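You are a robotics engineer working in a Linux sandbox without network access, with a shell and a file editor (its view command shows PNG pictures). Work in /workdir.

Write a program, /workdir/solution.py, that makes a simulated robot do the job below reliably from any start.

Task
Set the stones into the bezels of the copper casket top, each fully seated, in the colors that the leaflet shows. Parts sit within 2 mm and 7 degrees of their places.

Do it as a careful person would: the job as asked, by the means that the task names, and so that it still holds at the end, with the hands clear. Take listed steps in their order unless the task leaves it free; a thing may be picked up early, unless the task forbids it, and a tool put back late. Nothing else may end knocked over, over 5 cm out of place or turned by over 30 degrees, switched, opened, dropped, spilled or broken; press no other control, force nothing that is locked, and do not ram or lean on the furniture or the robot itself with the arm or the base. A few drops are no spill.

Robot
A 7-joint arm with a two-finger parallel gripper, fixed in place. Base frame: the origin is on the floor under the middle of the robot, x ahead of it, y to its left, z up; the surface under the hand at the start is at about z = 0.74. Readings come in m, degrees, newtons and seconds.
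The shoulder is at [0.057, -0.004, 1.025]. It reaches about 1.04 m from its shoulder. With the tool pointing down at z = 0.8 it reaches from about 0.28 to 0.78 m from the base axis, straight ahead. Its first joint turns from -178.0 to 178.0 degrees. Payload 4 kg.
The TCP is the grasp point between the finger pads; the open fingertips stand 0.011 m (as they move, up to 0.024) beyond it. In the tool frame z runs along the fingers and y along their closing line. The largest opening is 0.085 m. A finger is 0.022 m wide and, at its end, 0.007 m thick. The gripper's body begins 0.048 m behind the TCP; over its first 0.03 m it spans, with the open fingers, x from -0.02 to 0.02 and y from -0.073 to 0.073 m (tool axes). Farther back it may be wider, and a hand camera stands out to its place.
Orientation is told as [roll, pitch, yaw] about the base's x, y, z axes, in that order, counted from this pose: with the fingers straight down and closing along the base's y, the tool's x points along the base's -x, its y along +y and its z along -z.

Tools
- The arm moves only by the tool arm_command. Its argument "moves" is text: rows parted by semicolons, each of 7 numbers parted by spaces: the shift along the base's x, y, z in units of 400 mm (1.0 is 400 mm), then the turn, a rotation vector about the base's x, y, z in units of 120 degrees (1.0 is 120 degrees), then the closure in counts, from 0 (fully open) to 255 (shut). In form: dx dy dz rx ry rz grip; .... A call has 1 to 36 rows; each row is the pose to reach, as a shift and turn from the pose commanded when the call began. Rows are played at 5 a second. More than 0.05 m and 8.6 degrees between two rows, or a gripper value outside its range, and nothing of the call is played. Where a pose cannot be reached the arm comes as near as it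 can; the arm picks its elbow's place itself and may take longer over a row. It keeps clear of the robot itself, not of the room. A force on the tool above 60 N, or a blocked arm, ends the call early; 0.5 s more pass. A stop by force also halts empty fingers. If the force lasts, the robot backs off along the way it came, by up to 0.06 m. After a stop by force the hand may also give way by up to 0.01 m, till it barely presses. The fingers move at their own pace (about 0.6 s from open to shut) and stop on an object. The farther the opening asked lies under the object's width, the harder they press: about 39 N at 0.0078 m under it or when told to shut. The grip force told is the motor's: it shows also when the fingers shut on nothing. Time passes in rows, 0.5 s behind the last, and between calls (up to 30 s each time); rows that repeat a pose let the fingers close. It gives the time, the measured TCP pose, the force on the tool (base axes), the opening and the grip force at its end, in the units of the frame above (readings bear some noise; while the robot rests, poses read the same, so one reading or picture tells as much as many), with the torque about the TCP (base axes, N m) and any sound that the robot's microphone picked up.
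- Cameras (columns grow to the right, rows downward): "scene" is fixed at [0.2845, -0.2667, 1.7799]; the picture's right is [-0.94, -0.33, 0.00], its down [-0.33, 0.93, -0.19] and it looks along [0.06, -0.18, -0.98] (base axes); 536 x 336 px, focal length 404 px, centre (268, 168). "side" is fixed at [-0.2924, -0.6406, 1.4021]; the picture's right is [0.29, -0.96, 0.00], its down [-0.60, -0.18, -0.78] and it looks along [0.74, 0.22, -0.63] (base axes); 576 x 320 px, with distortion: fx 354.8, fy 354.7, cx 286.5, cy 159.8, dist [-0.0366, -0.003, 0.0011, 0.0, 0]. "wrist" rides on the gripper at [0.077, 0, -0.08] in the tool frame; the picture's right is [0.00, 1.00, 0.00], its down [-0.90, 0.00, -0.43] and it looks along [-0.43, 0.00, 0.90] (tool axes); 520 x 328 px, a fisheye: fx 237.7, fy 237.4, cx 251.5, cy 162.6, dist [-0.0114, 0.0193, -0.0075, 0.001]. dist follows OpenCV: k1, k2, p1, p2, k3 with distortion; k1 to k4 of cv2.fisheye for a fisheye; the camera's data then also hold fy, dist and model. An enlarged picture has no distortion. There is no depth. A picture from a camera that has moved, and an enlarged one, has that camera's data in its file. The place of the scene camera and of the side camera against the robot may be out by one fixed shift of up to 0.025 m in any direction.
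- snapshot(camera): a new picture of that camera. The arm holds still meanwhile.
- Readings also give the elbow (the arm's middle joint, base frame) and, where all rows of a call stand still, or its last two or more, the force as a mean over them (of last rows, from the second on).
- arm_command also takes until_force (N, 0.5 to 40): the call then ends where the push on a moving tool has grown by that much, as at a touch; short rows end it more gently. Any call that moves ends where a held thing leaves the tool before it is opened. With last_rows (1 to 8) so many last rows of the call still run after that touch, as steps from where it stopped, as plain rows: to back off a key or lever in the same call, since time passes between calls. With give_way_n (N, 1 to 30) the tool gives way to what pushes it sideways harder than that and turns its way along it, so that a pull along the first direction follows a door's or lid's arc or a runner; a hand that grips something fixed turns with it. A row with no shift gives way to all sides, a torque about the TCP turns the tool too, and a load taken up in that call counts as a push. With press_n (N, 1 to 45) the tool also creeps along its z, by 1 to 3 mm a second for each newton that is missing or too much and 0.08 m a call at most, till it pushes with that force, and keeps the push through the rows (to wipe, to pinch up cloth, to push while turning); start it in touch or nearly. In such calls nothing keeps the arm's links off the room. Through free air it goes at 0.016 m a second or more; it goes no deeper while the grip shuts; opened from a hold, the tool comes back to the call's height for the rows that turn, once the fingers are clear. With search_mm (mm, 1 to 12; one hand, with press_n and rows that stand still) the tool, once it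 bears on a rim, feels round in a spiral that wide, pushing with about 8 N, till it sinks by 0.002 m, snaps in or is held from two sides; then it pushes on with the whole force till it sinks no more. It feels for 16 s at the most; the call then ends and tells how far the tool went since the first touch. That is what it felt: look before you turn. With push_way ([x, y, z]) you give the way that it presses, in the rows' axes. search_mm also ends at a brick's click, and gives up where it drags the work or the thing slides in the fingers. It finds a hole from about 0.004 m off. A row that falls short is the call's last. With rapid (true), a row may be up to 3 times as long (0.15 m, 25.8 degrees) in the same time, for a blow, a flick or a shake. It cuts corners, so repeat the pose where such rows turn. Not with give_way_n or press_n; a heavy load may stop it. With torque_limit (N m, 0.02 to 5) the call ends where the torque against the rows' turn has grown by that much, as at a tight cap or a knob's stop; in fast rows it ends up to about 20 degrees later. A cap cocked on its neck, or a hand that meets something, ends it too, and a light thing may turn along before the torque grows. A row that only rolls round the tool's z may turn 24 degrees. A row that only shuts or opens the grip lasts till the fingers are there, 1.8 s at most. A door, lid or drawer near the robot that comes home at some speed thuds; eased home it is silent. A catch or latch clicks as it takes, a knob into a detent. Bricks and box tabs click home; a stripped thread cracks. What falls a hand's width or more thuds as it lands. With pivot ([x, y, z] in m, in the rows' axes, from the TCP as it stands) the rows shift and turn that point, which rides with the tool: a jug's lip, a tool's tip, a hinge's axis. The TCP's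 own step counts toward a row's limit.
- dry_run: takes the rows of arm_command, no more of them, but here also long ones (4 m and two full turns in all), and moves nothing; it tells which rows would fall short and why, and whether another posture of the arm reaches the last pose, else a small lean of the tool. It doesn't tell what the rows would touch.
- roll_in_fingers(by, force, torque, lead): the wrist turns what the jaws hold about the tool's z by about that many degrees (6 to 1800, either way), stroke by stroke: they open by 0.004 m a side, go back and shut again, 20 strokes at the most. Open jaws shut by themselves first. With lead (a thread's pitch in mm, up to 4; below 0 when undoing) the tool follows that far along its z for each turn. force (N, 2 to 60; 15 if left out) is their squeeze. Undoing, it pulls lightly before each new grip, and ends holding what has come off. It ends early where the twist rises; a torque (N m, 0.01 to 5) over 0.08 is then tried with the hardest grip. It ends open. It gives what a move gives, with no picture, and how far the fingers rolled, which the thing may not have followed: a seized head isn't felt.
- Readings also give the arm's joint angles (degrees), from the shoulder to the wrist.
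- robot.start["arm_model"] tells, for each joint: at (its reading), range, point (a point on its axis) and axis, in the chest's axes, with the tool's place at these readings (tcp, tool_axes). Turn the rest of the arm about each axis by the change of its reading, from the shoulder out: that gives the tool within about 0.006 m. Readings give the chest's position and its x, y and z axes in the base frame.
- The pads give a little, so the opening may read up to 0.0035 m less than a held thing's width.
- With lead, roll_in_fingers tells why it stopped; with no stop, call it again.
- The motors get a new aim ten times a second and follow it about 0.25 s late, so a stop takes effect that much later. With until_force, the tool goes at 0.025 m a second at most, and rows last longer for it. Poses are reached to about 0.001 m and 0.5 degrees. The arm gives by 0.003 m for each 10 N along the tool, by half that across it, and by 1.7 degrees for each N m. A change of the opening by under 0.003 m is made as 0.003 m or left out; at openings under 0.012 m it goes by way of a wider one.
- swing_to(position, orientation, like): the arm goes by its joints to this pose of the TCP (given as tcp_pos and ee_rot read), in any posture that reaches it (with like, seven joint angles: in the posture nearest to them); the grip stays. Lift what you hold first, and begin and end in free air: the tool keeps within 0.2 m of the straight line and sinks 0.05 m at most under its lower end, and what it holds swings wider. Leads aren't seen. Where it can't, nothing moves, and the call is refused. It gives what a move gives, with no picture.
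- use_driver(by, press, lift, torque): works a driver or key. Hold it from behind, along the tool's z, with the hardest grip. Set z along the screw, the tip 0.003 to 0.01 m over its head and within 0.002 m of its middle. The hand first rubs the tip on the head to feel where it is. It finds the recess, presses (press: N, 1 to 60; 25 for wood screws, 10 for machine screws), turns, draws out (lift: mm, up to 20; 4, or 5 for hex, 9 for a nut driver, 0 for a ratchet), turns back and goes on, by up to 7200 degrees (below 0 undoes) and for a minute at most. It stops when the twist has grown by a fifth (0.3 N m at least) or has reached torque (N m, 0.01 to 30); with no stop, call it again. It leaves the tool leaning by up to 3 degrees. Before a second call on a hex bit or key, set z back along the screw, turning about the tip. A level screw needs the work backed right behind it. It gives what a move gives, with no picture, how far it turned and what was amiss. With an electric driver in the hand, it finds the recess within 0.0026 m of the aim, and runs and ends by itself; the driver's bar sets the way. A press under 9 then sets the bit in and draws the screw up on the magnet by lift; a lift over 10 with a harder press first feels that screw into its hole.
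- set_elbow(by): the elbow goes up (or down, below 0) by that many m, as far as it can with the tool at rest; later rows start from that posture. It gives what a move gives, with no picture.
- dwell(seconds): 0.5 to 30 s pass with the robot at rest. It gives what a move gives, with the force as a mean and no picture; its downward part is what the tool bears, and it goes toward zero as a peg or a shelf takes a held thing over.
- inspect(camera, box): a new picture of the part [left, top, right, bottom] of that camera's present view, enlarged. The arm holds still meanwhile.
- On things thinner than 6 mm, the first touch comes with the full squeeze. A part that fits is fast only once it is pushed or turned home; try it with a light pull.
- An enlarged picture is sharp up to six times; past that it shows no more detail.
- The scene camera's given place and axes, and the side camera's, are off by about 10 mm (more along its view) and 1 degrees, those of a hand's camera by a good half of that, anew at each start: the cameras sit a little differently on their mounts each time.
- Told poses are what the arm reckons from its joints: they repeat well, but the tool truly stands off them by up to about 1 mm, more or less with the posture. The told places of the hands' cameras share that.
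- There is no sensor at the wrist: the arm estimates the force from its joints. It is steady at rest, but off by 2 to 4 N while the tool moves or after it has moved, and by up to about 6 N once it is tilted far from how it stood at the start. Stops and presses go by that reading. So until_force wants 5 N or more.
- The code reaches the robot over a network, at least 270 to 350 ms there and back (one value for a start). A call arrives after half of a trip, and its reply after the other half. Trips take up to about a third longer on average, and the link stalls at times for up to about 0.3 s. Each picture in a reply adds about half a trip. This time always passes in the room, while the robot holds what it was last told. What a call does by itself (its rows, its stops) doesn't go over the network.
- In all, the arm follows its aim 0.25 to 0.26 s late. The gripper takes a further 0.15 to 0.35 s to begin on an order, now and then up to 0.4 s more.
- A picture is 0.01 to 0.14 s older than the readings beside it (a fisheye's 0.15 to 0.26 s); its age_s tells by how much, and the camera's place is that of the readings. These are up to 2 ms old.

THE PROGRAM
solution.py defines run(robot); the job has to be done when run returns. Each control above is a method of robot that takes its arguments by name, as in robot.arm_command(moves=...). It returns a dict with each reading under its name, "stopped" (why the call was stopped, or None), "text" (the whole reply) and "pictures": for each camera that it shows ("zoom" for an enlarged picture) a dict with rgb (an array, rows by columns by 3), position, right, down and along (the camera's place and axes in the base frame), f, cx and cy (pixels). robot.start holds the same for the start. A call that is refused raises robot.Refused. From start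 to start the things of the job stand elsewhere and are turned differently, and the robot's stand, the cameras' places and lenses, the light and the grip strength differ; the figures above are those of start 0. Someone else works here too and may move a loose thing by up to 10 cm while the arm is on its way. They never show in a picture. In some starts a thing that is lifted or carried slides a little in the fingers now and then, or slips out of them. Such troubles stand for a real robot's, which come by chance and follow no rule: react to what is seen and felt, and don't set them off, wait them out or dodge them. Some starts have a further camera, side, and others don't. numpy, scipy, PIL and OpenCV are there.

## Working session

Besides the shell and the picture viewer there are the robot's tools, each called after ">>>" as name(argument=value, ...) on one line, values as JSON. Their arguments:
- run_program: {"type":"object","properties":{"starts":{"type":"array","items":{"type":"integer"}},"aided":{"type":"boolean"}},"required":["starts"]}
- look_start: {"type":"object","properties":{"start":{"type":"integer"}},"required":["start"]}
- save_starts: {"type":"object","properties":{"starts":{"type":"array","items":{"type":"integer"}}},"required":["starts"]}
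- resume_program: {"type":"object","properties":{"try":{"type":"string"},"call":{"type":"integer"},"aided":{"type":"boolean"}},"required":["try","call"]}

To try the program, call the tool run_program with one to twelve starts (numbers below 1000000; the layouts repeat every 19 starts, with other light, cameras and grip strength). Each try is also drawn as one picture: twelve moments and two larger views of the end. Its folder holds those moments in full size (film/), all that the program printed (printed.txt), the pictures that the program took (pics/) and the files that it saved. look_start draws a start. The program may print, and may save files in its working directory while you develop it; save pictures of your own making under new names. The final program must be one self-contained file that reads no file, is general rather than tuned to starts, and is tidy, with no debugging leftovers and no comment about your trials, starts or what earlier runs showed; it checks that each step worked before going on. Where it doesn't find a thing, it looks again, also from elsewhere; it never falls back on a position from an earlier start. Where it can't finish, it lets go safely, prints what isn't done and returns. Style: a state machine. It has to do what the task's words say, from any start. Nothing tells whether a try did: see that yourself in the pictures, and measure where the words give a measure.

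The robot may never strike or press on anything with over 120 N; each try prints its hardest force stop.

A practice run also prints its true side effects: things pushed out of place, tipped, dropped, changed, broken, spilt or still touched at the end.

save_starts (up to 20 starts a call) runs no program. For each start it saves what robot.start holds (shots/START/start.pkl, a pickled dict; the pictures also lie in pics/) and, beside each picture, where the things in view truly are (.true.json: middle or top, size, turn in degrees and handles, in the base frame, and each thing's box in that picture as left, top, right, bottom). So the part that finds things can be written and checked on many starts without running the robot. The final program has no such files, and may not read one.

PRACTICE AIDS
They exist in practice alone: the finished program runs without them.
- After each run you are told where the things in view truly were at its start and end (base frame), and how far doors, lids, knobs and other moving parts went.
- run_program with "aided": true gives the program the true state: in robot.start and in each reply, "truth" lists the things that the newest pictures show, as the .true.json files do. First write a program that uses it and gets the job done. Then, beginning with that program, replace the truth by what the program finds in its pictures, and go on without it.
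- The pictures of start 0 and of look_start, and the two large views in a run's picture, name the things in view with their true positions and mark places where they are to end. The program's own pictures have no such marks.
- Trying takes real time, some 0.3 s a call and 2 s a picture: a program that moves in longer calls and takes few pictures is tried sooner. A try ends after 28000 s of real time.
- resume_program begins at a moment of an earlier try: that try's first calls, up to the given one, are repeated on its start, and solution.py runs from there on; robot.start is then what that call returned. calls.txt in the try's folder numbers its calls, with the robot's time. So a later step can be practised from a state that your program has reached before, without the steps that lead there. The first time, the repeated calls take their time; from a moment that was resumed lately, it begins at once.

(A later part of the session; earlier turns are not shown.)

```bash
cd /workdir && cat src/p3_arm.py src/p4_scene.py
```

```text
# ---------------------------------------------------------------- the hand

FULL_OPENING = 0.085
PAD_HALF = 0.011
PAD_GIVE = 0.3 * MM
PLAY = 0.008    # how much wider than a stone the fingers open around it
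HAND_DOWN = np.diag([1.0, -1.0, -1.0])


def tip_reach(opening):
    """How far the fingertips stand beyond the TCP at an opening."""
    return 0.0242 - 0.057 + np.sqrt(0.057 ** 2 - (opening / 2 - 0.006) ** 2)


def tool_axes(camera_heading, pitch=0.0):
    """The tool's axes with the hand camera toward a heading; a pitch over 0 leans the camera down."""
    return yaw(camera_heading) @ turn(np.multiply.outer(pitch, [0.0, 1.0, 0.0])) @ HAND_DOWN


def lean_and_heading(R):
    """Splits the tool's axes into a lean from the plumb line (a rotation vector) and a heading."""
    lean = swing(-UP, R[..., 2])
    return lean, heading((turn(-lean) @ R)[..., 0])


def finger_boxes(shut, opened):
    """What the fingers fill between two openings: x, y and z ranges and a point spacing, in mm."""
    inner, outer, tip = shut / 2 / MM, opened / 2 / MM, tip_reach(shut) / MM
    left = [((-11, 11), (inner, outer + 7), (tip - 38, tip), 4),
            ((-9, 9), (outer + 7, outer + 14), (tip - 38, tip - 6), 5),
            ((-20, 20), (0.85 * inner, outer + 28), (tip - 75, tip - 35), 12)]
    return left + [(x, (-y[1], -y[0]), z, spacing) for x, y, z, spacing in left]


BODY_BOXES = [((-22, 22), (-73, 73), (-100, -42), 15),     # linkage
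              ((-40, 40), (-45, 45), (-150, -80), 16),     # palm
              ((-47, 47), (-50, 50), (-360, -150), 22),    # wrist
              ((-72, -40), (-22, 22), (-175, -118), 16),   # cable box
              ((40, 90), (-50, 50), (-195, -135), 18)]     # camera mount
CAMERA_BOX = ((-21, 21), (-21, 21), (-36, 6), 11)


def box_points(x, y, z, spacing):
    axes = [np.linspace(*span, int(np.ceil((span[1] - span[0]) / spacing)) + 1) for span in (x, y, z)]
    grid = np.array(list(product(*axes)))
    return grid[((grid == grid[0]) | (grid == grid[-1])).any(1)] * MM


@lru_cache(maxsize=None)
def hand_points(shut, opened):
    return np.vstack([box_points(*box) for box in finger_boxes(shut, opened) + BODY_BOXES])


# ---------------------------------------------------------------- the arm

class Blocked(Exception):
    """A move through free air was cut short."""


class Slipped(Exception):
    """The stone has left the fingers."""


class Arm:
    """The robot's controls, spoken to in absolute poses."""
    ROW_STEP, ROW_TURN, MOST_ROWS = 0.04, 7.0, 36

    def __init__(self, robot):
        self.robot, self.reading = robot, robot.start
        self.opening, self.holding, self.mount = FULL_OPENING, False, ORIGIN
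        self.commanded = self.pose
        self.lens = robot.start["pictures"]["wrist"]
        self.told_camera = self.pose.inverse() @ View(self.lens).told
        model = robot.start["arm_model"]
        joints = np.array(model["point"])
        self.shoulder = np.array(robot.start["chest position"]) + [*joints[0, :2], joints[1, 2]]
        self.upper_arm, self.forearm, self.hand = np.linalg.norm(
            np.diff([joints[1], joints[3], joints[5], model["tcp"]], axis=0), axis=1)

    @property
    def pose(self):
        axes = Rotation.from_euler("xyz", self.reading["ee_rot"], degrees=True).as_matrix()
        return Pose(axes @ np.diag([-1.0, 1.0, -1.0]), np.array(self.reading["tcp_pos"], float))

    @property
    def camera(self):
        """The hand camera in the tool's frame."""
        return self.told_camera @ self.mount

    @property
    def width(self):
        return self.reading["grip_width"]

    def bulk(self, shut, opened):
        """Points on the hand and the wrist, in the tool's frame."""
        return np.vstack([hand_points(round(shut, 3), round(opened, 3)), self.camera.place(box_points(*CAMERA_BOX))])

    def solids(self):
        """The fingers, where they are now."""
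        return [self.pose.place(box_points(x, y, z, 25)) for x, y, z, _ in finger_boxes(self.width, self.width)]

    # --- what can be reached

    def azimuth(self, point):
        return heading(point - self.shoulder)

    def radius(self, point):
        return np.linalg.norm((point - self.shoulder)[..., :2], axis=-1)

    def around(self, azimuth, radius, z):
        return (self.shoulder * [1, 1, 0] + np.asarray(radius)[..., None] * level(azimuth)
                + np.multiply.outer(z, UP))

    def spin(self, pose):
        """The hand camera's heading, counted from straight away from the shoulder."""
        return wrap(lean_and_heading(pose.R)[1] - self.azimuth(pose.p))

    def joints_of(self, pose):
        """The elbow and the wrist for a pose of the tool, with the elbow up."""
        wrist = pose.p - self.hand * pose.R[..., 2]
        span = np.linalg.norm(wrist - self.shoulder, axis=-1, keepdims=True)
        along = (wrist - self.shoulder) / span
        foot = np.minimum((span ** 2 + self.upper_arm ** 2 - self.forearm ** 2) / (2 * span), self.upper_arm)
        rise = unit(UP - along * along[..., 2:]) * np.sqrt(self.upper_arm ** 2 - foot ** 2)
        return self.shoulder + along * foot + rise, wrist

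    def strain(self, pose):
        """0 for an easy pose; rises toward the joints' ends and is infinite beyond them."""
        elbow, wrist = self.joints_of(pose)
        span = np.linalg.norm(wrist - self.shoulder, axis=-1)
        spare = self.upper_arm + self.forearm - span
        fore, fingers = unit(wrist - elbow), pose.R[..., 2]
        bend, hinge = angle_between(fore, fingers), unit(np.cross(fore, fingers))
        roll = np.abs(angle_about(unit(np.cross(UP, wrist - self.shoulder)), hinge, fore))
        twist = np.abs(angle_about(hinge, -pose.R[..., 1], fingers))
        twist = np.maximum(np.where(roll > 135, 180 - twist, twist), np.abs(self.spin(pose)))
        strain = (np.maximum(0.05 - spare, 0) * 20 + np.maximum(0.34 - span, 0) * 15
                  + np.maximum(twist - 110, 0) / 70 + np.maximum(bend - 95, 0) / 30
                  + np.maximum(45 - np.abs(roll - 125), 0) / 60
                  + np.maximum(25 - bend, 0) / 25 * np.sin(np.radians(roll)))
        beyond = (spare < 0.014) | (span < 0.27) | (self.radius(wrist) < 0.2) | (bend > 111) | (twist > 163)
        return np.where(beyond, np.inf, strain)

    def arc(self, start, goal):
        """Poses from start to goal, swinging round the shoulder and keeping the last joint in range."""
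        ends = Pose.stack([start, goal])
        azimuth, radius, spin = self.azimuth(ends.p), self.radius(ends.p), self.spin(ends)
        if abs(spin[0]) > 150 and np.linalg.norm(turn_vector(start.R @ self.pose.R.T)) < 3:
            last_joint = self.reading["joint angles"][6]
            spin[0] = last_joint + wrap(spin[0] - last_joint)
        lean = (yaw(-azimuth) @ lean_and_heading(ends.R)[0][..., None])[..., 0]
        first, last = np.c_[azimuth, radius, ends.p[:, 2], spin, lean]

        def poses(count):
            rows = np.linspace(first, last, count + 1)
            return Pose(yaw(rows[:, 0]) @ turn(rows[:, 4:]) @ tool_axes(rows[:, 3]), self.around(*rows[:, :3].T))

        fine = poses(20)
        steps = np.linalg.norm(np.diff(fine.p, axis=0), axis=1) / self.ROW_STEP
        turns = np.linalg.norm(turn_vector(fine.R[1:] @ np.swapaxes(fine.R[:-1], 1, 2)), axis=1) / self.ROW_TURN
        return list(poses(int(20 * max(steps.max(), turns.max())) + 1))[1:]

    def line(self, start, goal, step):
        """Poses along a short straight line."""
        by = turn_vector(goal.R @ start.R.T)
        count = int(max(np.linalg.norm(goal.p - start.p) / step, np.linalg.norm(by) / self.ROW_TURN)) + 1
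        return [Pose(turn(by * k) @ start.R, start.p + (goal.p - start.p) * k) for k in np.arange(1, count + 1) / count]

    def _rows(self, poses, openings):
        """Rows count from the commanded pose. Unless the arm presses, the measured one is the better guide."""
        pressing = np.linalg.norm(self.commanded.p - self.pose.p) > 2.5 * MM
        here, turned, rows = self.commanded if pressing else self.pose, np.zeros(3), []
        for pose, opening in zip(poses, openings):
            counts = round(255 * (1 - np.clip(opening / FULL_OPENING, 0, 1)))
            short = turn_vector(pose.R @ here.R.T)
            turned = min(short, short - 360 * unit(short), key=lambda v: np.linalg.norm(v - turned))
            rows.append(" ".join(f"{v:.6f}" for v in np.r_[(pose.p - here.p) / 0.4, turned / 120]) + f" {counts}")
        return ";".join(rows)

    def can_follow(self, poses):
        """Asks the robot whether it could go through these poses from where it is."""
        every = -(-len(poses) // self.MOST_ROWS)
        try:
            rows = self._rows(poses[::-every][::-1], repeat(self.opening))
            return "would fall short" not in self.robot.dry_run(moves=rows)
        except self.robot.Refused:
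            return False

    # --- moving

    def _command(self, poses, openings, **options):
        self.reading = self.robot.arm_command(moves=self._rows(poses, openings), **options)
        far_off = np.linalg.norm(poses[-1].p - self.pose.p) > 0.012
        self.commanded = self.pose if self.reading["stopped"] or far_off else poses[-1]
        if self.holding and ("left the tool" in (self.reading["stopped"] or "") or self.width < 0.01):
            self.holding = False
            raise Slipped

    def play(self, poses, opening=None, **options):
        """Goes through these poses, changing the opening once under way; False if the move was cut short."""
        waiting = [self.opening] * min(3, len(poses) - 1)
        self.opening = self.opening if opening is None else opening
        openings = waiting + [self.opening] * len(poses)
        for first in range(0, len(poses), self.MOST_ROWS):
            part = poses[first:first + self.MOST_ROWS]
            self._command(part, openings[first:], **options)
            if self.reading["stopped"] or np.linalg.norm(self.pose.p - part[-1].p) > 0.006:
                return False
        return True

    def move(self, goal, step=0.012):
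        if not self.play(self.line(self.pose, goal, step)):
            raise Blocked

    def feel(self, goal, step, force=7.0):
        """Moves toward a pose until something is touched; True if something was."""
        return not self.play(self.line(self.pose, goal, step), until_force=force)

    def grip(self, opening):
        self.opening, self.holding = opening, False
        self._command([self.pose] * 2, repeat(opening))

    def lift_elbow(self):
        """Brings the elbow back up if it has wandered to one side."""
        if np.linalg.norm(self.joints_of(self.pose)[0] - self.reading["elbow"]) > 0.07:
            try:
                self.reading = self.robot.set_elbow(by=0.2)
            except self.robot.Refused:
                pass

    # --- looking

    def picture(self, target, half):
        """An enlarged picture from the hand camera: about `half` to each side of a point."""
        ray = (self.pose @ self.camera).local(target)
        lens_centre = [self.lens["cx"], self.lens["cy"]]
        middle = unit(ray[:2]) * np.radians(angle_between(ray, UP)) * self.lens["f"] + lens_centre
        extent = np.arctan2(half, np.linalg.norm(ray)) * self.lens["f"]
        size = np.array(self.lens["rgb"].shape[1::-1])
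        box = np.r_[np.clip(middle - extent, 0, size - 40), np.clip(middle + extent, 40, size)]
        reply = self.robot.inspect(camera="wrist", box=[int(round(v)) for v in box])
        view = View(reply["pictures"]["zoom"], self.mount)
        view.hand = view.cover(self.solids(), 2)
        return view

    def viewpoint(self, target, R, distance, dip=0.0):
        """The tool's pose that shows a point at a distance, dip degrees under the picture's middle."""
        ray = np.roll(level(90.0 - np.asarray(dip, float)), 1, axis=-1) * distance
        return Pose(R, target - (R @ (ray @ self.camera.R.T + self.camera.p)[..., None])[..., 0])


# ---------------------------------------------------------------- the work place

class Relief:
    """A height map around a point."""
    CELL, CELLS = 1.25 * MM, 1000

    def __init__(self, middle, heights):
        self.middle = middle
        self.corner = middle[:2] - self.CELL * (self.CELLS - 1) / 2
        self.heights = np.broadcast_to(np.float32(heights), (self.CELLS, self.CELLS)).copy()

    def points(self, z):
        x, y = np.meshgrid(*(self.corner[:, None] + self.CELL * np.arange(self.CELLS)))
        return np.dstack([x, y, np.full_like(x, z)])

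    def add(self, outline, z):
        """Stands a prism of height z on a convex outline."""
        cells = (outline[:, :2] - self.corner) / self.CELL
        left, top = np.clip(cells.min(0), 0, self.CELLS - 1).astype(int)
        right, bottom = np.clip(cells.max(0) + 2, 1, self.CELLS).astype(int)
        part = self.heights[top:bottom, left:right]
        polygon = cv2.convexHull(np.int32((cells - [left, top]) * 16))
        np.maximum(part, z, out=part, where=cv2.fillConvexPoly(np.zeros(part.shape, np.uint8), polygon, 1, shift=4) > 0)

    def grown(self, by):
        """The same with everything wider, or (below 0) narrower."""
        return Relief(self.middle, (cv2.dilate if by > 0 else cv2.erode)(self.heights, disc(abs(by) / self.CELL)))

    def under(self, points):
        cells = np.clip((points[..., :2] - self.corner) / self.CELL + 0.5, 0, self.CELLS - 1).astype(np.intp)
        return self.heights[cells[..., 1], cells[..., 0]]

    def gap(self, points):
        """How far a set of points (or each of a stack of sets) stays above everything."""
        return (points[..., 2] - self.under(points)).min(-1)


@dataclass(eq=False)
class Thing:
    """A loose stone. One that the leaflet has no use for has no colour."""
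    colour: str
    centre: np.ndarray
    outline: np.ndarray
    doubt: float

    @property
    def solid(self):
        return prism(self.outline, self.centre[2] - 9 * MM, self.centre[2] + 12 * MM)


class Scene:
    """What is known of the table and of all that is on it."""
    LOOSE_HEIGHT = 24 * MM

    def __init__(self):
        self.casket, self.leaflet, self.bezels = None, None, casket_bezels()
        self.boards, self.things = [], []
        self.spots, self.spot_room = np.zeros((0, 3)), np.zeros(0)

    @property
    def table(self):
        return self.casket.p[2] - RIM_HEIGHT

    def seat(self, bezel):
        return self.casket @ bezel.seat

    def on_casket(self, point):
        return (np.abs(self.casket.local(point)[:2]) < CASKET_OUTLINE[0, :2]).all()

    def casket_solid(self):
        return prism(self.casket.place(CASKET_OUTLINE * 1.04), self.table, self.casket.p[2])

    def set_stones(self, colour=None):
        return [self.seat(b).place(b.shape.vertices) for b in self.bezels if b.filled and colour in (None, b.colour)]

    def look_alikes(self, stone):
        """The other stones of a stone's colour, as solids."""
        return self.set_stones(stone.colour) + [t.solid for t in self.things if t.colour == stone.colour and t is not stone]

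    def behind_leaflet(self, distance):
        """The leaflet's foot line, a little lengthened and moved back by a distance."""
        along = unit(self.leaflet[1] - self.leaflet[0])
        return self.leaflet + np.outer([-0.012, 0.012], along) + distance * np.cross(UP, along)

    def leaflet_solid(self):
        top = self.behind_leaflet(LEAFLET_HEIGHT * np.tan(np.radians(LEAFLET_LEAN))) + UP * LEAFLET_HEIGHT
        corners = np.vstack([self.behind_leaflet(0.0), self.behind_leaflet(0.16), top])
        return np.linspace(corners[:, None], corners[None], 8).reshape(-1, 3)

    def ground(self):
        """What a stone can lie on."""
        relief = Relief(self.casket.p, self.table)
        for board in self.boards:
            relief.add(board, self.table + BOARD_HEIGHT)
        for outline in (CASKET_OUTLINE, CLASP_OUTLINE):
            relief.add(self.casket.place(outline), self.casket.p[2] - BEZEL_DEPTH)
        return relief

    def obstacles(self, but=None):
        relief = self.ground()
        for thing in self.things:
            if thing is not but:
                relief.add(thing.outline, thing.centre[2] - STONE_HEIGHT / 2 + self.LOOSE_HEIGHT)
        for bezel in self.bezels:
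            relief.add(self.casket.place(bezel.rim[0]), self.casket.p[2])
        for stone in self.set_stones():
            relief.add(stone, stone[:, 2].max())
        if self.leaflet is not None:
            for height in np.linspace(0.02, LEAFLET_HEIGHT + 0.02, 16):
                front = (height - 0.035) * np.tan(np.radians(LEAFLET_LEAN))
                relief.add(np.vstack([self.behind_leaflet(front), self.behind_leaflet(0.17)]), self.table + height)
        return relief

    def unseen(self, view):
        """The pixels in which the table is hidden by the hand or the leaflet."""
        return view.hand | view.cover([] if self.leaflet is None else [self.leaflet_solid()], 2)

    def map_table(self, views):
        """Finds the boards and the bare spots of the table, each place from the view most nearly above it."""
        grid = Relief(self.casket.p, 0.0)
        points = grid.points(self.table + BOARD_HEIGHT)
        slant, kinds = np.full(points.shape[:2], np.inf), np.zeros(points.shape[:2] + (2,), np.float32)
        for view in views:
            pixels = view.project(points)
            away = np.linalg.norm((points - view.pose.p)[..., :2], axis=-1)
            better = (away < slant) & view.inside(pixels, 1) & (sample(np.float32(self.unseen(view)), pixels) == 0)
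            board = np.where(view.cover([self.casket_solid()]), -1, view.score(BOARD)).astype(np.float32)
            slant[better], kinds[better] = away[better], sample(np.dstack([view.score(TABLE), board]), pixels)[better]
        self.boards = []
        for contour in regions(opened(kinds[..., 1] > 0, 4 * MM / grid.CELL), 0.5 * (BOARD_SIDE / grid.CELL) ** 2):
            middle, sides, angle = fit_rectangle(contour)
            sides = sides * grid.CELL
            if sides.max() < 1.4 * BOARD_SIDE:
                sides[np.abs(sides - BOARD_SIDE) < 0.012] = BOARD_SIDE
                pose = flat_pose(*(grid.corner + middle * grid.CELL), 0.0, angle)
                self.boards.append(pose.place(rectangle(*sides / 2)))
        bare = ~(opened(kinds[..., 0] <= 0, 3 * MM / grid.CELL) > 0)
        room = cv2.distanceTransform(np.uint8(bare), cv2.DIST_L2, 3)[::28, ::28] * grid.CELL
        self.spots, self.spot_room = points[::28, ::28][room > 0.05], room[room > 0.05]

    def _blobs(self, view, hidden):
        """(colour, contour) of everything in a picture that may be a stone."""
        pixel = view.pixel_size(view.hit(view.centre, self.table))
        masks = {colour: (view.score(rows) > 0) & ~view.cover(self.set_stones(colour), 1 + 1.5 * MM / pixel)
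                 for colour, rows in COLOURS.items()}
        masks["yellow"] &= ~view.cover([prism(self.casket.place(CLASP_OUTLINE), self.table, self.casket.p[2])])
        # Black and white stones are less warm than the boards, and less green than the table.
        u, v = view.chroma
        tops = [outline + UP * (self.table + BOARD_HEIGHT) for outline in self.boards]
        board = view.cover(tops) & (view.score(BOARD) > 0) & ~hidden
        warmth = np.median(v[board]) if board.sum() > 2000 else -0.13
        masks[""] = ((v > warmth + 0.033) & (np.abs(u - 0.05) < 0.09) & ~view.cover([self.casket_solid()])
                     & ~widened(np.any(list(masks.values()), axis=0), 1.5 * MM / pixel))
        return [(colour, contour) for colour, mask in masks.items()
                for contour in regions(opened(mask & ~hidden, (1.0 if colour else 2.5) * MM / pixel), 20)]

    def observe(self, view, held=()):
        """Brings the list of loose things up to date with a picture."""
        hidden = self.unseen(view) | view.cover(held, 12)
        edge = widened(hidden | ~np.pad(np.ones(view.size[::-1] - 2, bool), 1), 2)
        ground, blobs = self.ground(), self._blobs(view, hidden)

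        def gone(thing):
            if not view.inside(view.project(thing.solid)).all() or (view.cover([thing.solid]) & edge).any():
                return False
            pixel, near = tuple(view.project(thing.centre)), -5 * MM / view.pixel_size(thing.centre)
            return not any(colour == thing.colour and cv2.pointPolygonTest(contour, pixel, True) > near
                           for colour, contour in blobs)

        self.things = [thing for thing in self.things if not gone(thing)]
        for colour, contour in blobs:
            if not edge[contour[:, 1], contour[:, 0]].any():
                self._note(view, ground, colour, hull_of(contour))

    def _note(self, view, ground, colour, hull):
        z = self.table + BOARD_HEIGHT + STONE_HEIGHT / 2
        for _ in range(2):
            z = float(ground.under(view.hit(centroid(hull), z))) + STONE_HEIGHT / 2
        centre, outline = view.hit(centroid(hull), z), view.hit(hull, z)
        slant, area = angle_between(view.pose.p - centre, UP), area_of(outline[:, :2] / MM)
        if slant > 55 or not (120 if colour else 90) < area < 2200 or np.linalg.norm(centre - self.casket.p) > 0.62:
            return
        pixel = view.pixel_size(centre)
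        outline = outline + unit(outline - centre) * (0.7 * pixel + (0 if colour else 2.5 * MM))
        seen = Thing(colour, centre, outline, 6 * MM * np.tan(np.radians(slant)) + 1.5 * pixel)
        known = [thing for thing in self.things if thing.colour == colour and cv2.pointPolygonTest(
            np.float32(outline[:, :2] / MM), tuple(thing.centre[:2] / MM), True) > -4]
        if not known:
            self.things.append(seen)
        elif len(known) == 1:
            moved = np.linalg.norm(known[0].centre - centre) > 2 * MM + seen.doubt
            if moved or seen.doubt < known[0].doubt:
                vars(known[0]).update(vars(seen))

    def track(self, view, held=()):
        """The casket's pose as this picture shows it, which is also noted; None if it isn't where it was."""
        hidden = view.hand | view.cover([*self.set_stones(), *held], 1.5 * MM / view.pixel_size(self.casket.p))
        pose = track_casket(view, self.bezels, self.casket, hidden)
        if pose is not None:
            self.casket = pose.raised(self.casket.p[2] - pose.p[2])
        return pose

    def seat_error(self, view, bezel):
        """How far the outline of a bezel's stone lies from that of a seated one."""
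        stone = self.seat(bezel).place(bezel.shape.vertices)
        others = [solid for solid in self.set_stones(bezel.colour) if not np.allclose(solid[0], stone[0])]
        seen = silhouette(view, bezel.colour, stone.mean(0), 0.008, others)
        if seen is None:
            return np.inf
        # The rim hides the stone's foot, and mirrors its colour.
        least = np.c_[stone[:, :2], np.maximum(stone[:, 2], self.casket.p[2] + MM)]
        most = np.vstack([least, self.casket.place(bezel.rim[0])])
        return np.percentile(np.maximum(-seen.excess(least), seen.excess(most)), 90)

    def resting_fit(self, thing, shape, silhouettes):
        """The pose of a stone that best agrees with its silhouettes and with lying on something.
        Also gives the lead of that pose over the best one with another side up."""
        low, high = self.ground().grown(-2.5 * MM), self.obstacles(but=thing).grown(2.5 * MM)
        fitter, fits = StoneFitter(shape, silhouettes), []
        for fit in fitter.search():
            points = fit.pose.place(shape.skin)
            sunk, afloat = low.gap(points), high.gap(points)
            drop = min(sunk, 0) + max(afloat, 0)
            if sunk - afloat < 0.5 * MM:
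                fit = self._laid_down(fitter, fit.pose.raised(-drop))
            fits.append(Fit(fit.pose, fit.cost + min(abs(drop) / (3 * MM), 3) ** 2))
        best = min(fits, key=lambda fit: fit.cost)
        rivals = [fit.cost for fit in fits if angle_between(fit.pose.R[:, 2], best.pose.R[:, 2]) > 25]
        return best, min(rivals, default=np.inf) - best.cost

    @staticmethod
    def _laid_down(fitter, pose):
        """Refits a stone that lies on level ground, at the height of that ground."""
        points, up = pose.place(fitter.shape.vertices), pose.R[:, 2]
        if angle_between(up, UP) > 12:
            return fitter.adjust(pose, (50, 50, 0.3), (20, 20, 50))
        flat = Pose(turn(swing(up, UP)) @ pose.R, np.r_[pose.point(fitter.shape.middle)[:2], points[:, 2].min()])
        return fitter.adjust(flat, (50, 50, 0.05), (0.05, 0.05, 50))
```

```bash
cd /workdir && cat src/p5_plan.py src/dev.py
```

```text
# ---------------------------------------------------------------- planning

APPROACH = 0.035    # how far the hand stands off before it closes in on a stone
HOVER = 0.025       # how far over its seat a stone is held for a last look


@dataclass(eq=False)
class Grasps:
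    """Ways to hold a stone (or one of them), with the tool's poses in the stone's frame."""
    tool: Pose
    width: np.ndarray
    firm: np.ndarray      # the stone won't turn as the fingers shut
    square: np.ndarray    # held across its width and from above, as it goes into a bezel
    family: np.ndarray    # the same for grasps that differ only by a small shift
    cost: np.ndarray

    def __getitem__(self, index):
        return Grasps(*(values[index] for values in vars(self).values()))


@dataclass(eq=False)
class Plan:
    """A grasp, and where it takes the stone: into a bezel or, without one, onto the table."""
    grasp: Grasps
    goal: Pose
    bezel: Bezel
    cost: float


def pinches(shape, axis, down):
    """All grasps that close along an axis. Both directions are in the stone's frame."""
    reach = shape.skin @ axis
    contacts = [shape.skin[reach > reach.max() - 0.2 * MM], shape.skin[reach < reach.min() + 0.2 * MM]]
    ends = np.array([c.mean(0) for c in contacts])
    width, skew = np.ptp(reach), angle_between(ends[0] - ends[1], axis)
    upright = abs(axis[2]) < 0.05
    straight = -UP if upright else down
    pitch, side, depth, shift = np.array(list(product(
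        np.arange(-180, 180, 7.5), (1, -1), np.array([-1, 0.5, 2, 4, 6, 8]) * MM,
        np.array([-8, -5, -2.5, 0, 2.5, 5, 8]) * MM))).T
    z = turn(np.outer(pitch, axis)) @ unit(straight - axis * (straight @ axis))
    y = np.outer(side, axis)
    x = np.cross(y, z)
    # How much of each line of contact lies well within the pad.
    margins = [np.minimum(PAD_HALF - np.abs(x @ (c - ends.mean(0)).T - shift[:, None]),
                          depth[:, None] - z @ (c - ends.mean(0)).T) for c in contacts]
    hold = np.min([np.clip(margin / (2.5 * MM), 0, 1).mean(1) for margin in margins], axis=0)
    lean = angle_between(z, down)
    extra_width = (width - 2 * shape.half[1]) / 0.02
    camera_low, askew = x @ down, abs(axis @ down)
    cost = (2 * (1 - hold) + lean / 90 + skew / 20 + abs(extra_width) + np.abs(shift) / 0.02
            + 6 * np.maximum(camera_low - 0.45, 0) + 3 * askew)
    tool = Pose(np.stack([x, y, z], axis=-1), ends.mean(0) + z * (depth - tip_reach(width))[:, None] + x * shift[:, None])
    square = (upright and extra_width < 0.01 and skew < 5) & (np.abs(pitch) < 16)
    grasps = Grasps(tool, np.full(len(z), width), np.full(len(z), skew < 13), square, pitch * side + 1000 * side, cost)
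    return grasps[(lean < 63) & (hold > 0.25) & (askew < 0.62)]


def drop_height(shape, tool, width, down):
    """How far the stone hangs over level ground that the fingers touch. down is in the stone's frame."""
    along = (down[..., None, :] @ tool.R)[..., 0, :]
    fingers = (tool.p * down).sum(-1) + tip_reach(width) * along[..., 2] + PAD_HALF * np.abs(along[..., 0])
    return fingers - shape.support(down)


def landing_cost(shape, down, down_before, firm):
    """What it costs to let a stone go with this side down: above all the regrasps still to come."""
    off_base = angle_between(down, -UP)
    off_level = np.degrees(np.abs(np.arcsin(np.clip(down[..., 2], -1, 1))))
    off_flank = np.degrees(np.arccos(np.clip((down @ shape.flanks.T).max(-1), -1, 1)))
    turned = angle_between(down, down_before)
    cost = np.min([np.where(off_base < 26, 10 + off_base / 10, np.inf),
                   np.where((off_level < 12) & (off_flank < 25), 20 + off_level / 5, np.inf),
                   np.where(turned < 9, 30.0, np.inf)], axis=0)
    return np.where(firm | (turned < 20), cost, np.inf)


class Planner:
    """Plans in the scene as it is now, leaving out the stone that is to be moved."""
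    PITCHES = np.arange(-60.0, 43.0, 3.75)

    def __init__(self, arm, scene, stone=None):
        self.arm, self.scene = arm, scene
        self.relief = scene.obstacles(but=stone)

    @cached_property
    def roomy(self):
        return self.relief.grown(0.01)

    @cached_property
    def margins(self):
        """The relief with ever smaller margins, and the cost of not keeping each."""
        return [(self.roomy, 0.4), (self.relief.grown(5 * MM), 1.0),
                (self.relief.grown(2.5 * MM), 2.5), (self.relief.grown(1 * MM), np.inf)]

    def crowding(self, poses, points):
        """For each pose of these points: 0 with room to spare, infinite if they would touch something."""
        cost = np.zeros(len(poses.p))
        for first in range(0, len(cost), 400):
            placed = poses[first:first + 400].place(points)
            open_cases = np.arange(len(placed))
            for relief, price in self.margins:
                open_cases = open_cases[relief.gap(placed[open_cases]) < 0.9 * MM]
                cost[first + open_cases] = price
        return cost

    def effort(self, poses, width):
        """Strain and crowding of the hand around a stone of that width."""
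        cost = 2 * self.arm.strain(poses)
        points = self.arm.bulk(width, width + PLAY)
        tips = points[points[:, 2] > points[:, 2].max() - 0.1 * MM]
        hopeful = np.isfinite(cost) & (self.relief.gap(poses.place(tips[::3])) > 0.9 * MM)
        cost[~hopeful] = np.inf
        cost[hopeful] += self.crowding(poses[hopeful], points)
        return cost

    def fits(self, pose, width):
        return np.isfinite(self.effort(Pose.stack([pose]), width)[0])

    # --- routes

    def route(self, start, goal, cargo=()):
        """Poses that take the hand up, over everything, and down to the goal; or None."""
        points = np.vstack([self.arm.bulk(0.018, max(self.arm.opening, 0.05)), *cargo])
        tallest = self.scene.table + RIM_HEIGHT - BEZEL_DEPTH + STONE_HEIGHT

        def drawn_in(pose, by):
            radius = self.arm.radius(pose.p)
            return Pose(pose.R, self.arm.around(self.arm.azimuth(pose.p), min(radius, max(radius - by, 0.55)), pose.p[2]))

        for pull in (0.0, 0.08, 0.16, 0.3):
            stops = [start, drawn_in(start, pull), drawn_in(goal, pull), goal] if pull else [start, goal]
            path = Pose.stack([start] + [q for a, b in zip(stops, stops[1:]) for q in self.arm.arc(a, b)])
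            placed = path.place(points)
            lack = 0.007 - np.minimum(self.roomy.gap(placed), placed[..., 2].min(-1) - tallest)
            cruise = (path.p[:, 2] + lack)[lack > 0].max(initial=-np.inf)
            path = path.raised(np.maximum(cruise - path.p[:, 2], 0))
            if lack.max() < 0.09 and np.isfinite(self.arm.strain(path[1:])).all():
                rise = self.arm.line(start, path[0], 0.02) + [path[0]] if cruise > start.p[2] + 2 * MM else []
                sink = [path[-1]] + self.arm.line(path[-1], goal, 0.02) if cruise > goal.p[2] else []
                return rise + list(path[1:]) + sink
        return None

    def viewpoints(self, target, used=(), distance=0.18):
        """Poses from which the hand camera sees a stone clearly, best first: steeply from above,
        or else from a direction well apart from those used."""
        offset, pitch, dip = np.array(list(product(
            np.arange(-150.0, 151.0, 30.0), (-45.0, -35.0, -22.0, -10.0, 0.0, 12.0), (-24.0, -14.0, -4.0, 5.0)))).T
        poses = self.arm.viewpoint(target, tool_axes(self.arm.azimuth(target) + offset, pitch), distance, dip)
        eyes = poses.point(self.arm.camera.p)
        slant = angle_between(eyes - target, UP)
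        cost = 2 * self.arm.strain(poses) + np.abs(offset - self.arm.spin(self.arm.pose)) / 150 + np.abs(pitch) / 60
        if len(used):
            apart = np.min([angle_between(eyes - target, eye - target) for eye in used], axis=0)
            cost += np.maximum(38 - apart, 0) / 8 + np.abs(slant - 38) / 12
        else:
            cost += np.maximum(slant - 6, 0) / 8
        foot = target + 8 * MM * level(np.arange(0.0, 360.0, 45.0)) - 6 * MM * UP
        sight_lines = foot[:, None] + (eyes[:, None, None] - foot[:, None]) * np.geomspace(0.02, 1, 24)[:, None]
        cost += 8 * (self.relief.gap(sight_lines) < 0).mean(1)
        cost[self.roomy.gap(poses.place(self.arm.bulk(0.05, FULL_OPENING))) < 0.012] = np.inf
        return [poses[k] for k in np.argsort(cost)[:12] if np.isfinite(cost[k])]

    # --- taking a stone to its bezel, or to where it is easier to take

    def grasps(self, shape, pose):
        """All grasps that the hand can make on a stone where it lies."""
        down = -pose.R[2]
        first = unit(np.cross(UP, down)) if abs(down[2]) < 0.995 else np.array([0.0, 1.0, 0.0])
        axes = list(turn(np.outer(np.arange(0.0, 180.0, 15.0), down)) @ first)
        axes += [axis for axis in np.eye(3)[:2] if np.abs(np.array(axes) @ axis).max() < 0.9999]
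        found = []
        for number, axis in enumerate(axes):
            grasps = pinches(shape, axis, down)
            if len(grasps.cost):
                grasps.cost += self.effort(pose @ grasps.tool, grasps.width[0])
                grasps.family += 10000 * number
                found.append(grasps[np.isfinite(grasps.cost)])
        return [grasps for grasps in found if len(grasps.cost)]

    def settings(self, shape, grasps, bezels):
        """Plans that take the stone straight into one of these bezels."""
        plans = []
        for group in grasps:
            group = group[group.square]
            group = group[drop_height(shape, group.tool, group.width, -UP) < -BEZEL_DEPTH - 0.9 * MM]
            group = group[np.argsort(group.cost)[:6 if shape is ROUND else 24]]
            for bezel, angle in product(bezels if len(group.cost) else [], shape.turns[::2 if shape is ROUND else 1]):
                seat = self.scene.seat(bezel) @ flat_pose(0, 0, 0, angle)
                if self.relief.gap(seat.place(shape.vertices * [1, 1, 0])) < -BEZEL_DEPTH - 5 * MM:
                    continue
                hands = seat @ group.tool
                cost = group.cost + self.effort(hands, group.width[0]) + np.abs(self.arm.spin(hands)) / 400
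                if np.isfinite(cost.min()):
                    plans.append(Plan(group[cost.argmin()], seat, bezel, cost.min()))
        return sorted(plans, key=lambda plan: plan.cost)

    def put_downs(self, shape, pose, grasps):
        """Plans that put the stone on a bare spot, turned as far toward upright as can be; best first."""
        downs = np.swapaxes(tool_axes(0.0, self.PITCHES), 1, 2) @ -UP
        options = []
        for group in grasps:
            down = np.swapaxes(group.tool.R @ downs.T, 1, 2)
            drop = np.maximum(drop_height(shape, group.tool[:, None], group.width[:, None], down), 0)
            cost = (group.cost[:, None] + landing_cost(shape, down, -pose.R[2], group.firm[:, None])
                    + np.where(drop < 0.011, drop / 0.004, np.inf)
                    + np.abs(self.PITCHES) / 90 + np.maximum(self.PITCHES - 30, 0) / 10)
            for family in np.unique(group.family):
                own = np.where(group.family[:, None] == family, cost, np.inf)
                k, pitch = np.unravel_index(own.argmin(), own.shape)
                if np.isfinite(own[k, pitch]):
                    options.append((own[k, pitch], group[k], self.PITCHES[pitch]))
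        options.sort(key=lambda option: option[0])
        for first in range(0, min(len(options), 60), 6):
            plans = [self._placed(shape, pose.p, *option) for option in options[first:first + 6]]
            yield from sorted((plan for plan in plans if np.isfinite(plan.cost)), key=lambda plan: plan.cost)

    def _placed(self, shape, source, cost, grasp, pitch):
        """The best spot and heading for letting a stone go at a pitch of the tool."""
        spots, room = self.scene.spots, self.scene.spot_room
        for thing in self.scene.things:
            room = np.minimum(room, np.linalg.norm((spots - thing.centre)[:, :2], axis=1) - 0.015)
        usable = (room > 0.04) & (self.arm.radius(spots) > 0.33) & (self.arm.radius(spots) < 0.66)
        if not usable.any():
            return Plan(grasp, None, None, np.inf)
        headings = np.arange(0.0, 360.0, 15.0)
        spots, room = (np.repeat(values[usable], len(headings), axis=0) for values in (spots, room))
        R = tool_axes(np.tile(headings, usable.sum()), pitch) @ grasp.tool.R.T
        down = -R[0, 2]
        height = shape.support(down) + max(drop_height(shape, grasp.tool, grasp.width, down), 0) + 1.1 * MM
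        stones = Pose(R, (spots - R @ shape.middle) * [1, 1, 0] + UP * (self.scene.table + height))
        hands, next_hands = stones @ grasp.tool, self._next_hands(shape, stones)
        merit = np.max if shape is TEARDROP and down[2] < -0.8 else np.min
        costs = np.maximum(0.09 - room, 0) * 25 + np.linalg.norm(spots - source, axis=1) * 1.5
        rough = costs + 2 * self.arm.strain(hands) + 2 * merit([self.arm.strain(q) for q in next_hands], axis=0)
        best = np.argsort(rough)[:60]
        costs = (costs[best] + self.effort(hands[best], grasp.width)
                 + np.minimum(merit([self.effort(q[best], grasp.width) for q in next_hands], axis=0), 12))
        return Plan(grasp, stones[best[costs.argmin()]], None, cost + costs.min())

    def _next_hands(self, shape, stones):
        """Where the hand would go to take these stones up again, once they have come to rest."""
        up = stones.R[..., 2]
        if up[0, 2] > 0.8:
            ways = [tool_axes(heading(stones.R[..., 0]) + angle) for angle in (0, 180)]
        elif up[0, 2] > -0.9:
            ways = [tool_axes(heading(-up), -52.0)]
        else:
            ways = [tool_axes(heading(stones.R[..., 0]) + angle, -52.0) for angle in (90, -90)]
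        middle = stones.point(shape.middle) * [1, 1, 0] + UP * (self.scene.table + 0.013)
        return [Pose(R, middle).backed(tip_reach(0.02) - 2 * MM) for R in ways]

    def plans(self, shape, pose, bezels):
        """Everything that could be done with a stone, best first."""
        grasps = self.grasps(shape, pose)
        settings = self.settings(shape, grasps, bezels)
        yield from [plan for plan in settings if plan.cost < 9][:5]
        yield from self.put_downs(shape, pose, grasps)

    def whole_way(self, shape, pose, plan):
        """The poses of a plan, from where the hand is to where it lets go; or None."""
        grasp, release = pose @ plan.grasp.tool, plan.goal @ plan.grasp.tool
        cargo = [plan.grasp.tool.local(shape.vertices[::7])]
        there = self.route(self.arm.pose, grasp.backed(APPROACH))
        onward = self.route(grasp, release.raised(HOVER), cargo)
        if there is None or onward is None or not self.fits(grasp.backed(APPROACH), plan.grasp.width):
            return None
        return there + [grasp] * 2 + onward + [release] * 2



import pickle as _pickle, time as _time, traceback as _tb
class Recorder:
    def __init__(self, robot):
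        self._r, self.start, self.Refused, self.log = robot, robot.start, robot.Refused, [('start', {}, robot.start)]
        self.t, self.truth = 0, robot.start.get('truth', [])
    def __getattr__(self, name):
        f = getattr(self._r, name)
        def call(**kw):
            try: r = f(**kw)
            except self.Refused as e:
                self.log.append((name, kw, str(e))); _say('   REFUSED', name, e); raise
            self.t = r.get('t', self.t); self.truth = r.get('truth', self.truth)
            if name == 'dry_run' and 'would fall short' in r: _say('   dry:', r['text'][:230])
            if name == 'arm_command' and ((r['stopped'] and 'as much as was asked' not in r['stopped']) or 'out of reach' in r['text']): _say('   STOP', r['stopped'], [v for k, v in r.items() if 'reach' in k])
            self.log.append((name, kw, r)); return r
        return call
    def save(self):
        _pickle.dump(self.log, open('rec.pkl', 'wb'))
_LOG = []
def _say(*a): _LOG.append(' '.join(str(x) for x in a))
def _lean(Q): return angle_between(Q.R[:, 2], -UP) * (-1 if Q.R[2, 0] > 0 else 1)
def _truth(job, X):
    T = [t for t in job.arm.robot.truth if 'cabochon' in t['name'] and 'board' not in t['name']]
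    if not T: return ''
    t = min(T, key=lambda t: np.linalg.norm(t['centre'] - X)); return 'T[%s d%s yaw %.0f tilt %d]' % (t['name'][:3], ((X - t['centre']) * 1000).round(1), t['yaw'], t['tilt'])
def _wrap(name):
    f = getattr(Job, name)
    def g(self, *a):
        n0 = len(self.arm.robot.log); held0 = self.held
        if self.arm.robot.t > 1300: raise GiveUp('dev time limit')
        try: nxt = f(self, *a)
        except Exception as e:
            _say('%d %.0f %s EXC %r' % (n0, self.arm.robot.t, name, e)); raise
        a, sc = self.arm, self.scene; x = ''
        if name in ('calibrate', 'feel_table') and sc.casket is not None: x = 'mount %s %s casket %s %.1f table %.1f' % (a.mount.p * 1000, turn_vector(a.mount.R), sc.casket.p * 1000, heading(sc.casket.R[:, 0]), sc.table * 1000)
        if name == 'read_leaflet': x = '%s %s' % (''.join(b.colour[:1] for b in sc.bezels), (sc.leaflet * 1000).round().tolist())
        if name == 'survey': x = '%s boards %d spots %d' % (''.join(sorted(t.colour[:1] or '-' for t in sc.things)), len(sc.boards), len(sc.spots))
        if name == 'choose' and nxt == self.look: x = '%s %s r%.2f setbacks %d' % (self.stone.colour, (self.stone.centre * 1000).round(), a.radius(self.stone.centre), self.setbacks_at(self.stone))
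        if name in ('look', 'approach') and nxt in (self.plan, self.grasp):
            P = self.stone_pose; X = P.point(self.shape.middle); x = 'tilt %.0f yaw %.1f %s %s' % (angle_between(P.R[:, 2], UP), heading(P.R[:, 0]), (X * 1000).round(1), _truth(self, X))
        if name == 'plan' and nxt == self.approach:
            p = self.intent; G = self.stone_pose @ p.grasp.tool; H = p.goal @ p.grasp.tool
            x = 'c%.1f w%.0f firm %d pick %.0f/%.0f -> %s %.0f/%.0f tilt %.0f drop %.1f' % (p.cost, p.grasp.width * 1000, p.grasp.firm, _lean(G), a.spin(G), 'bezel%d' % sc.bezels.index(p.bezel) if p.bezel else 'PUT', _lean(H), a.spin(H), angle_between(p.goal.R[:, 2], UP), (p.goal.place(self.shape.vertices)[:, 2].min() - sc.table) * 1000)
        if name == 'grasp': x = 'w %.1f f %.0f' % (a.width * 1000, a.reading['grasp_force'])
        if name == 'aim': x = 'dheld %s %s casket %s %.1f' % (((self.held.p - held0.p) * 1000).round(1), turn_vector(self.held.R @ held0.R.T).round(1), (sc.casket.p[:2] * 1000).round(1), heading(sc.casket.R[:, 0]))
        if name == 'insert': x = 'err %s F %s' % (((a.pose.p - self.seat_goal().p) * 1000).round(1), a.reading['ft_force'])
        if name == 'release': x = 'filled %s %s' % (self.intent.bezel.filled, _truth(self, sc.seat(self.intent.bezel).point(self.shape.middle)))
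        notes = ' '.join(_NOTES); _NOTES.clear()
        if x or notes or name not in ('carry', 'choose'): _say('%d %.0f %s>%s %s %s' % (n0, a.robot.t, name, getattr(nxt, '__name__', nxt), x, notes))
        return nxt
    g.__name__ = name; setattr(Job, name, g)
for _n in 'find_casket read_leaflet calibrate survey feel_table refind_casket choose look plan approach grasp put_down carry aim insert release after_slip after_block inspect'.split(): _wrap(_n)
_NOTES = []
def _note(cls, name, fmt):
    f = getattr(cls, name)
    def g(*a, **k):
        r = f(*a, **k); s = fmt(r, a)
        if s: _NOTES.append(s)
        return r
    setattr(cls, name, g)
_note(Scene, 'resting_fit', lambda r, a: 'fit(%.2f,%.2f)' % (r[0].cost, r[1]))
_note(Scene, 'seat_error', lambda r, a: 'se%.2f' % (r * 1000))
_note(Scene, 'track', lambda r, a: 'NOTRACK' if r is None else '')
_note(StoneFitter, 'adjust', lambda r, a: 'adj%.2f' % r.cost if len(a[0].linear[0]) == 6 else '')

_run = run
def run(robot):
    np.set_printoptions(suppress=True, linewidth=200, precision=2)
    rec = Recorder(robot); t0 = _time.process_time()
    try: _run(rec)
    except Exception: _say(_tb.format_exc()); print('CRASH'); raise
    finally:
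        _say('cpu %.0f' % (_time.process_time() - t0)); rec.save(); open('log.txt', 'w').write('\n'.join(_LOG) + '\n')
```

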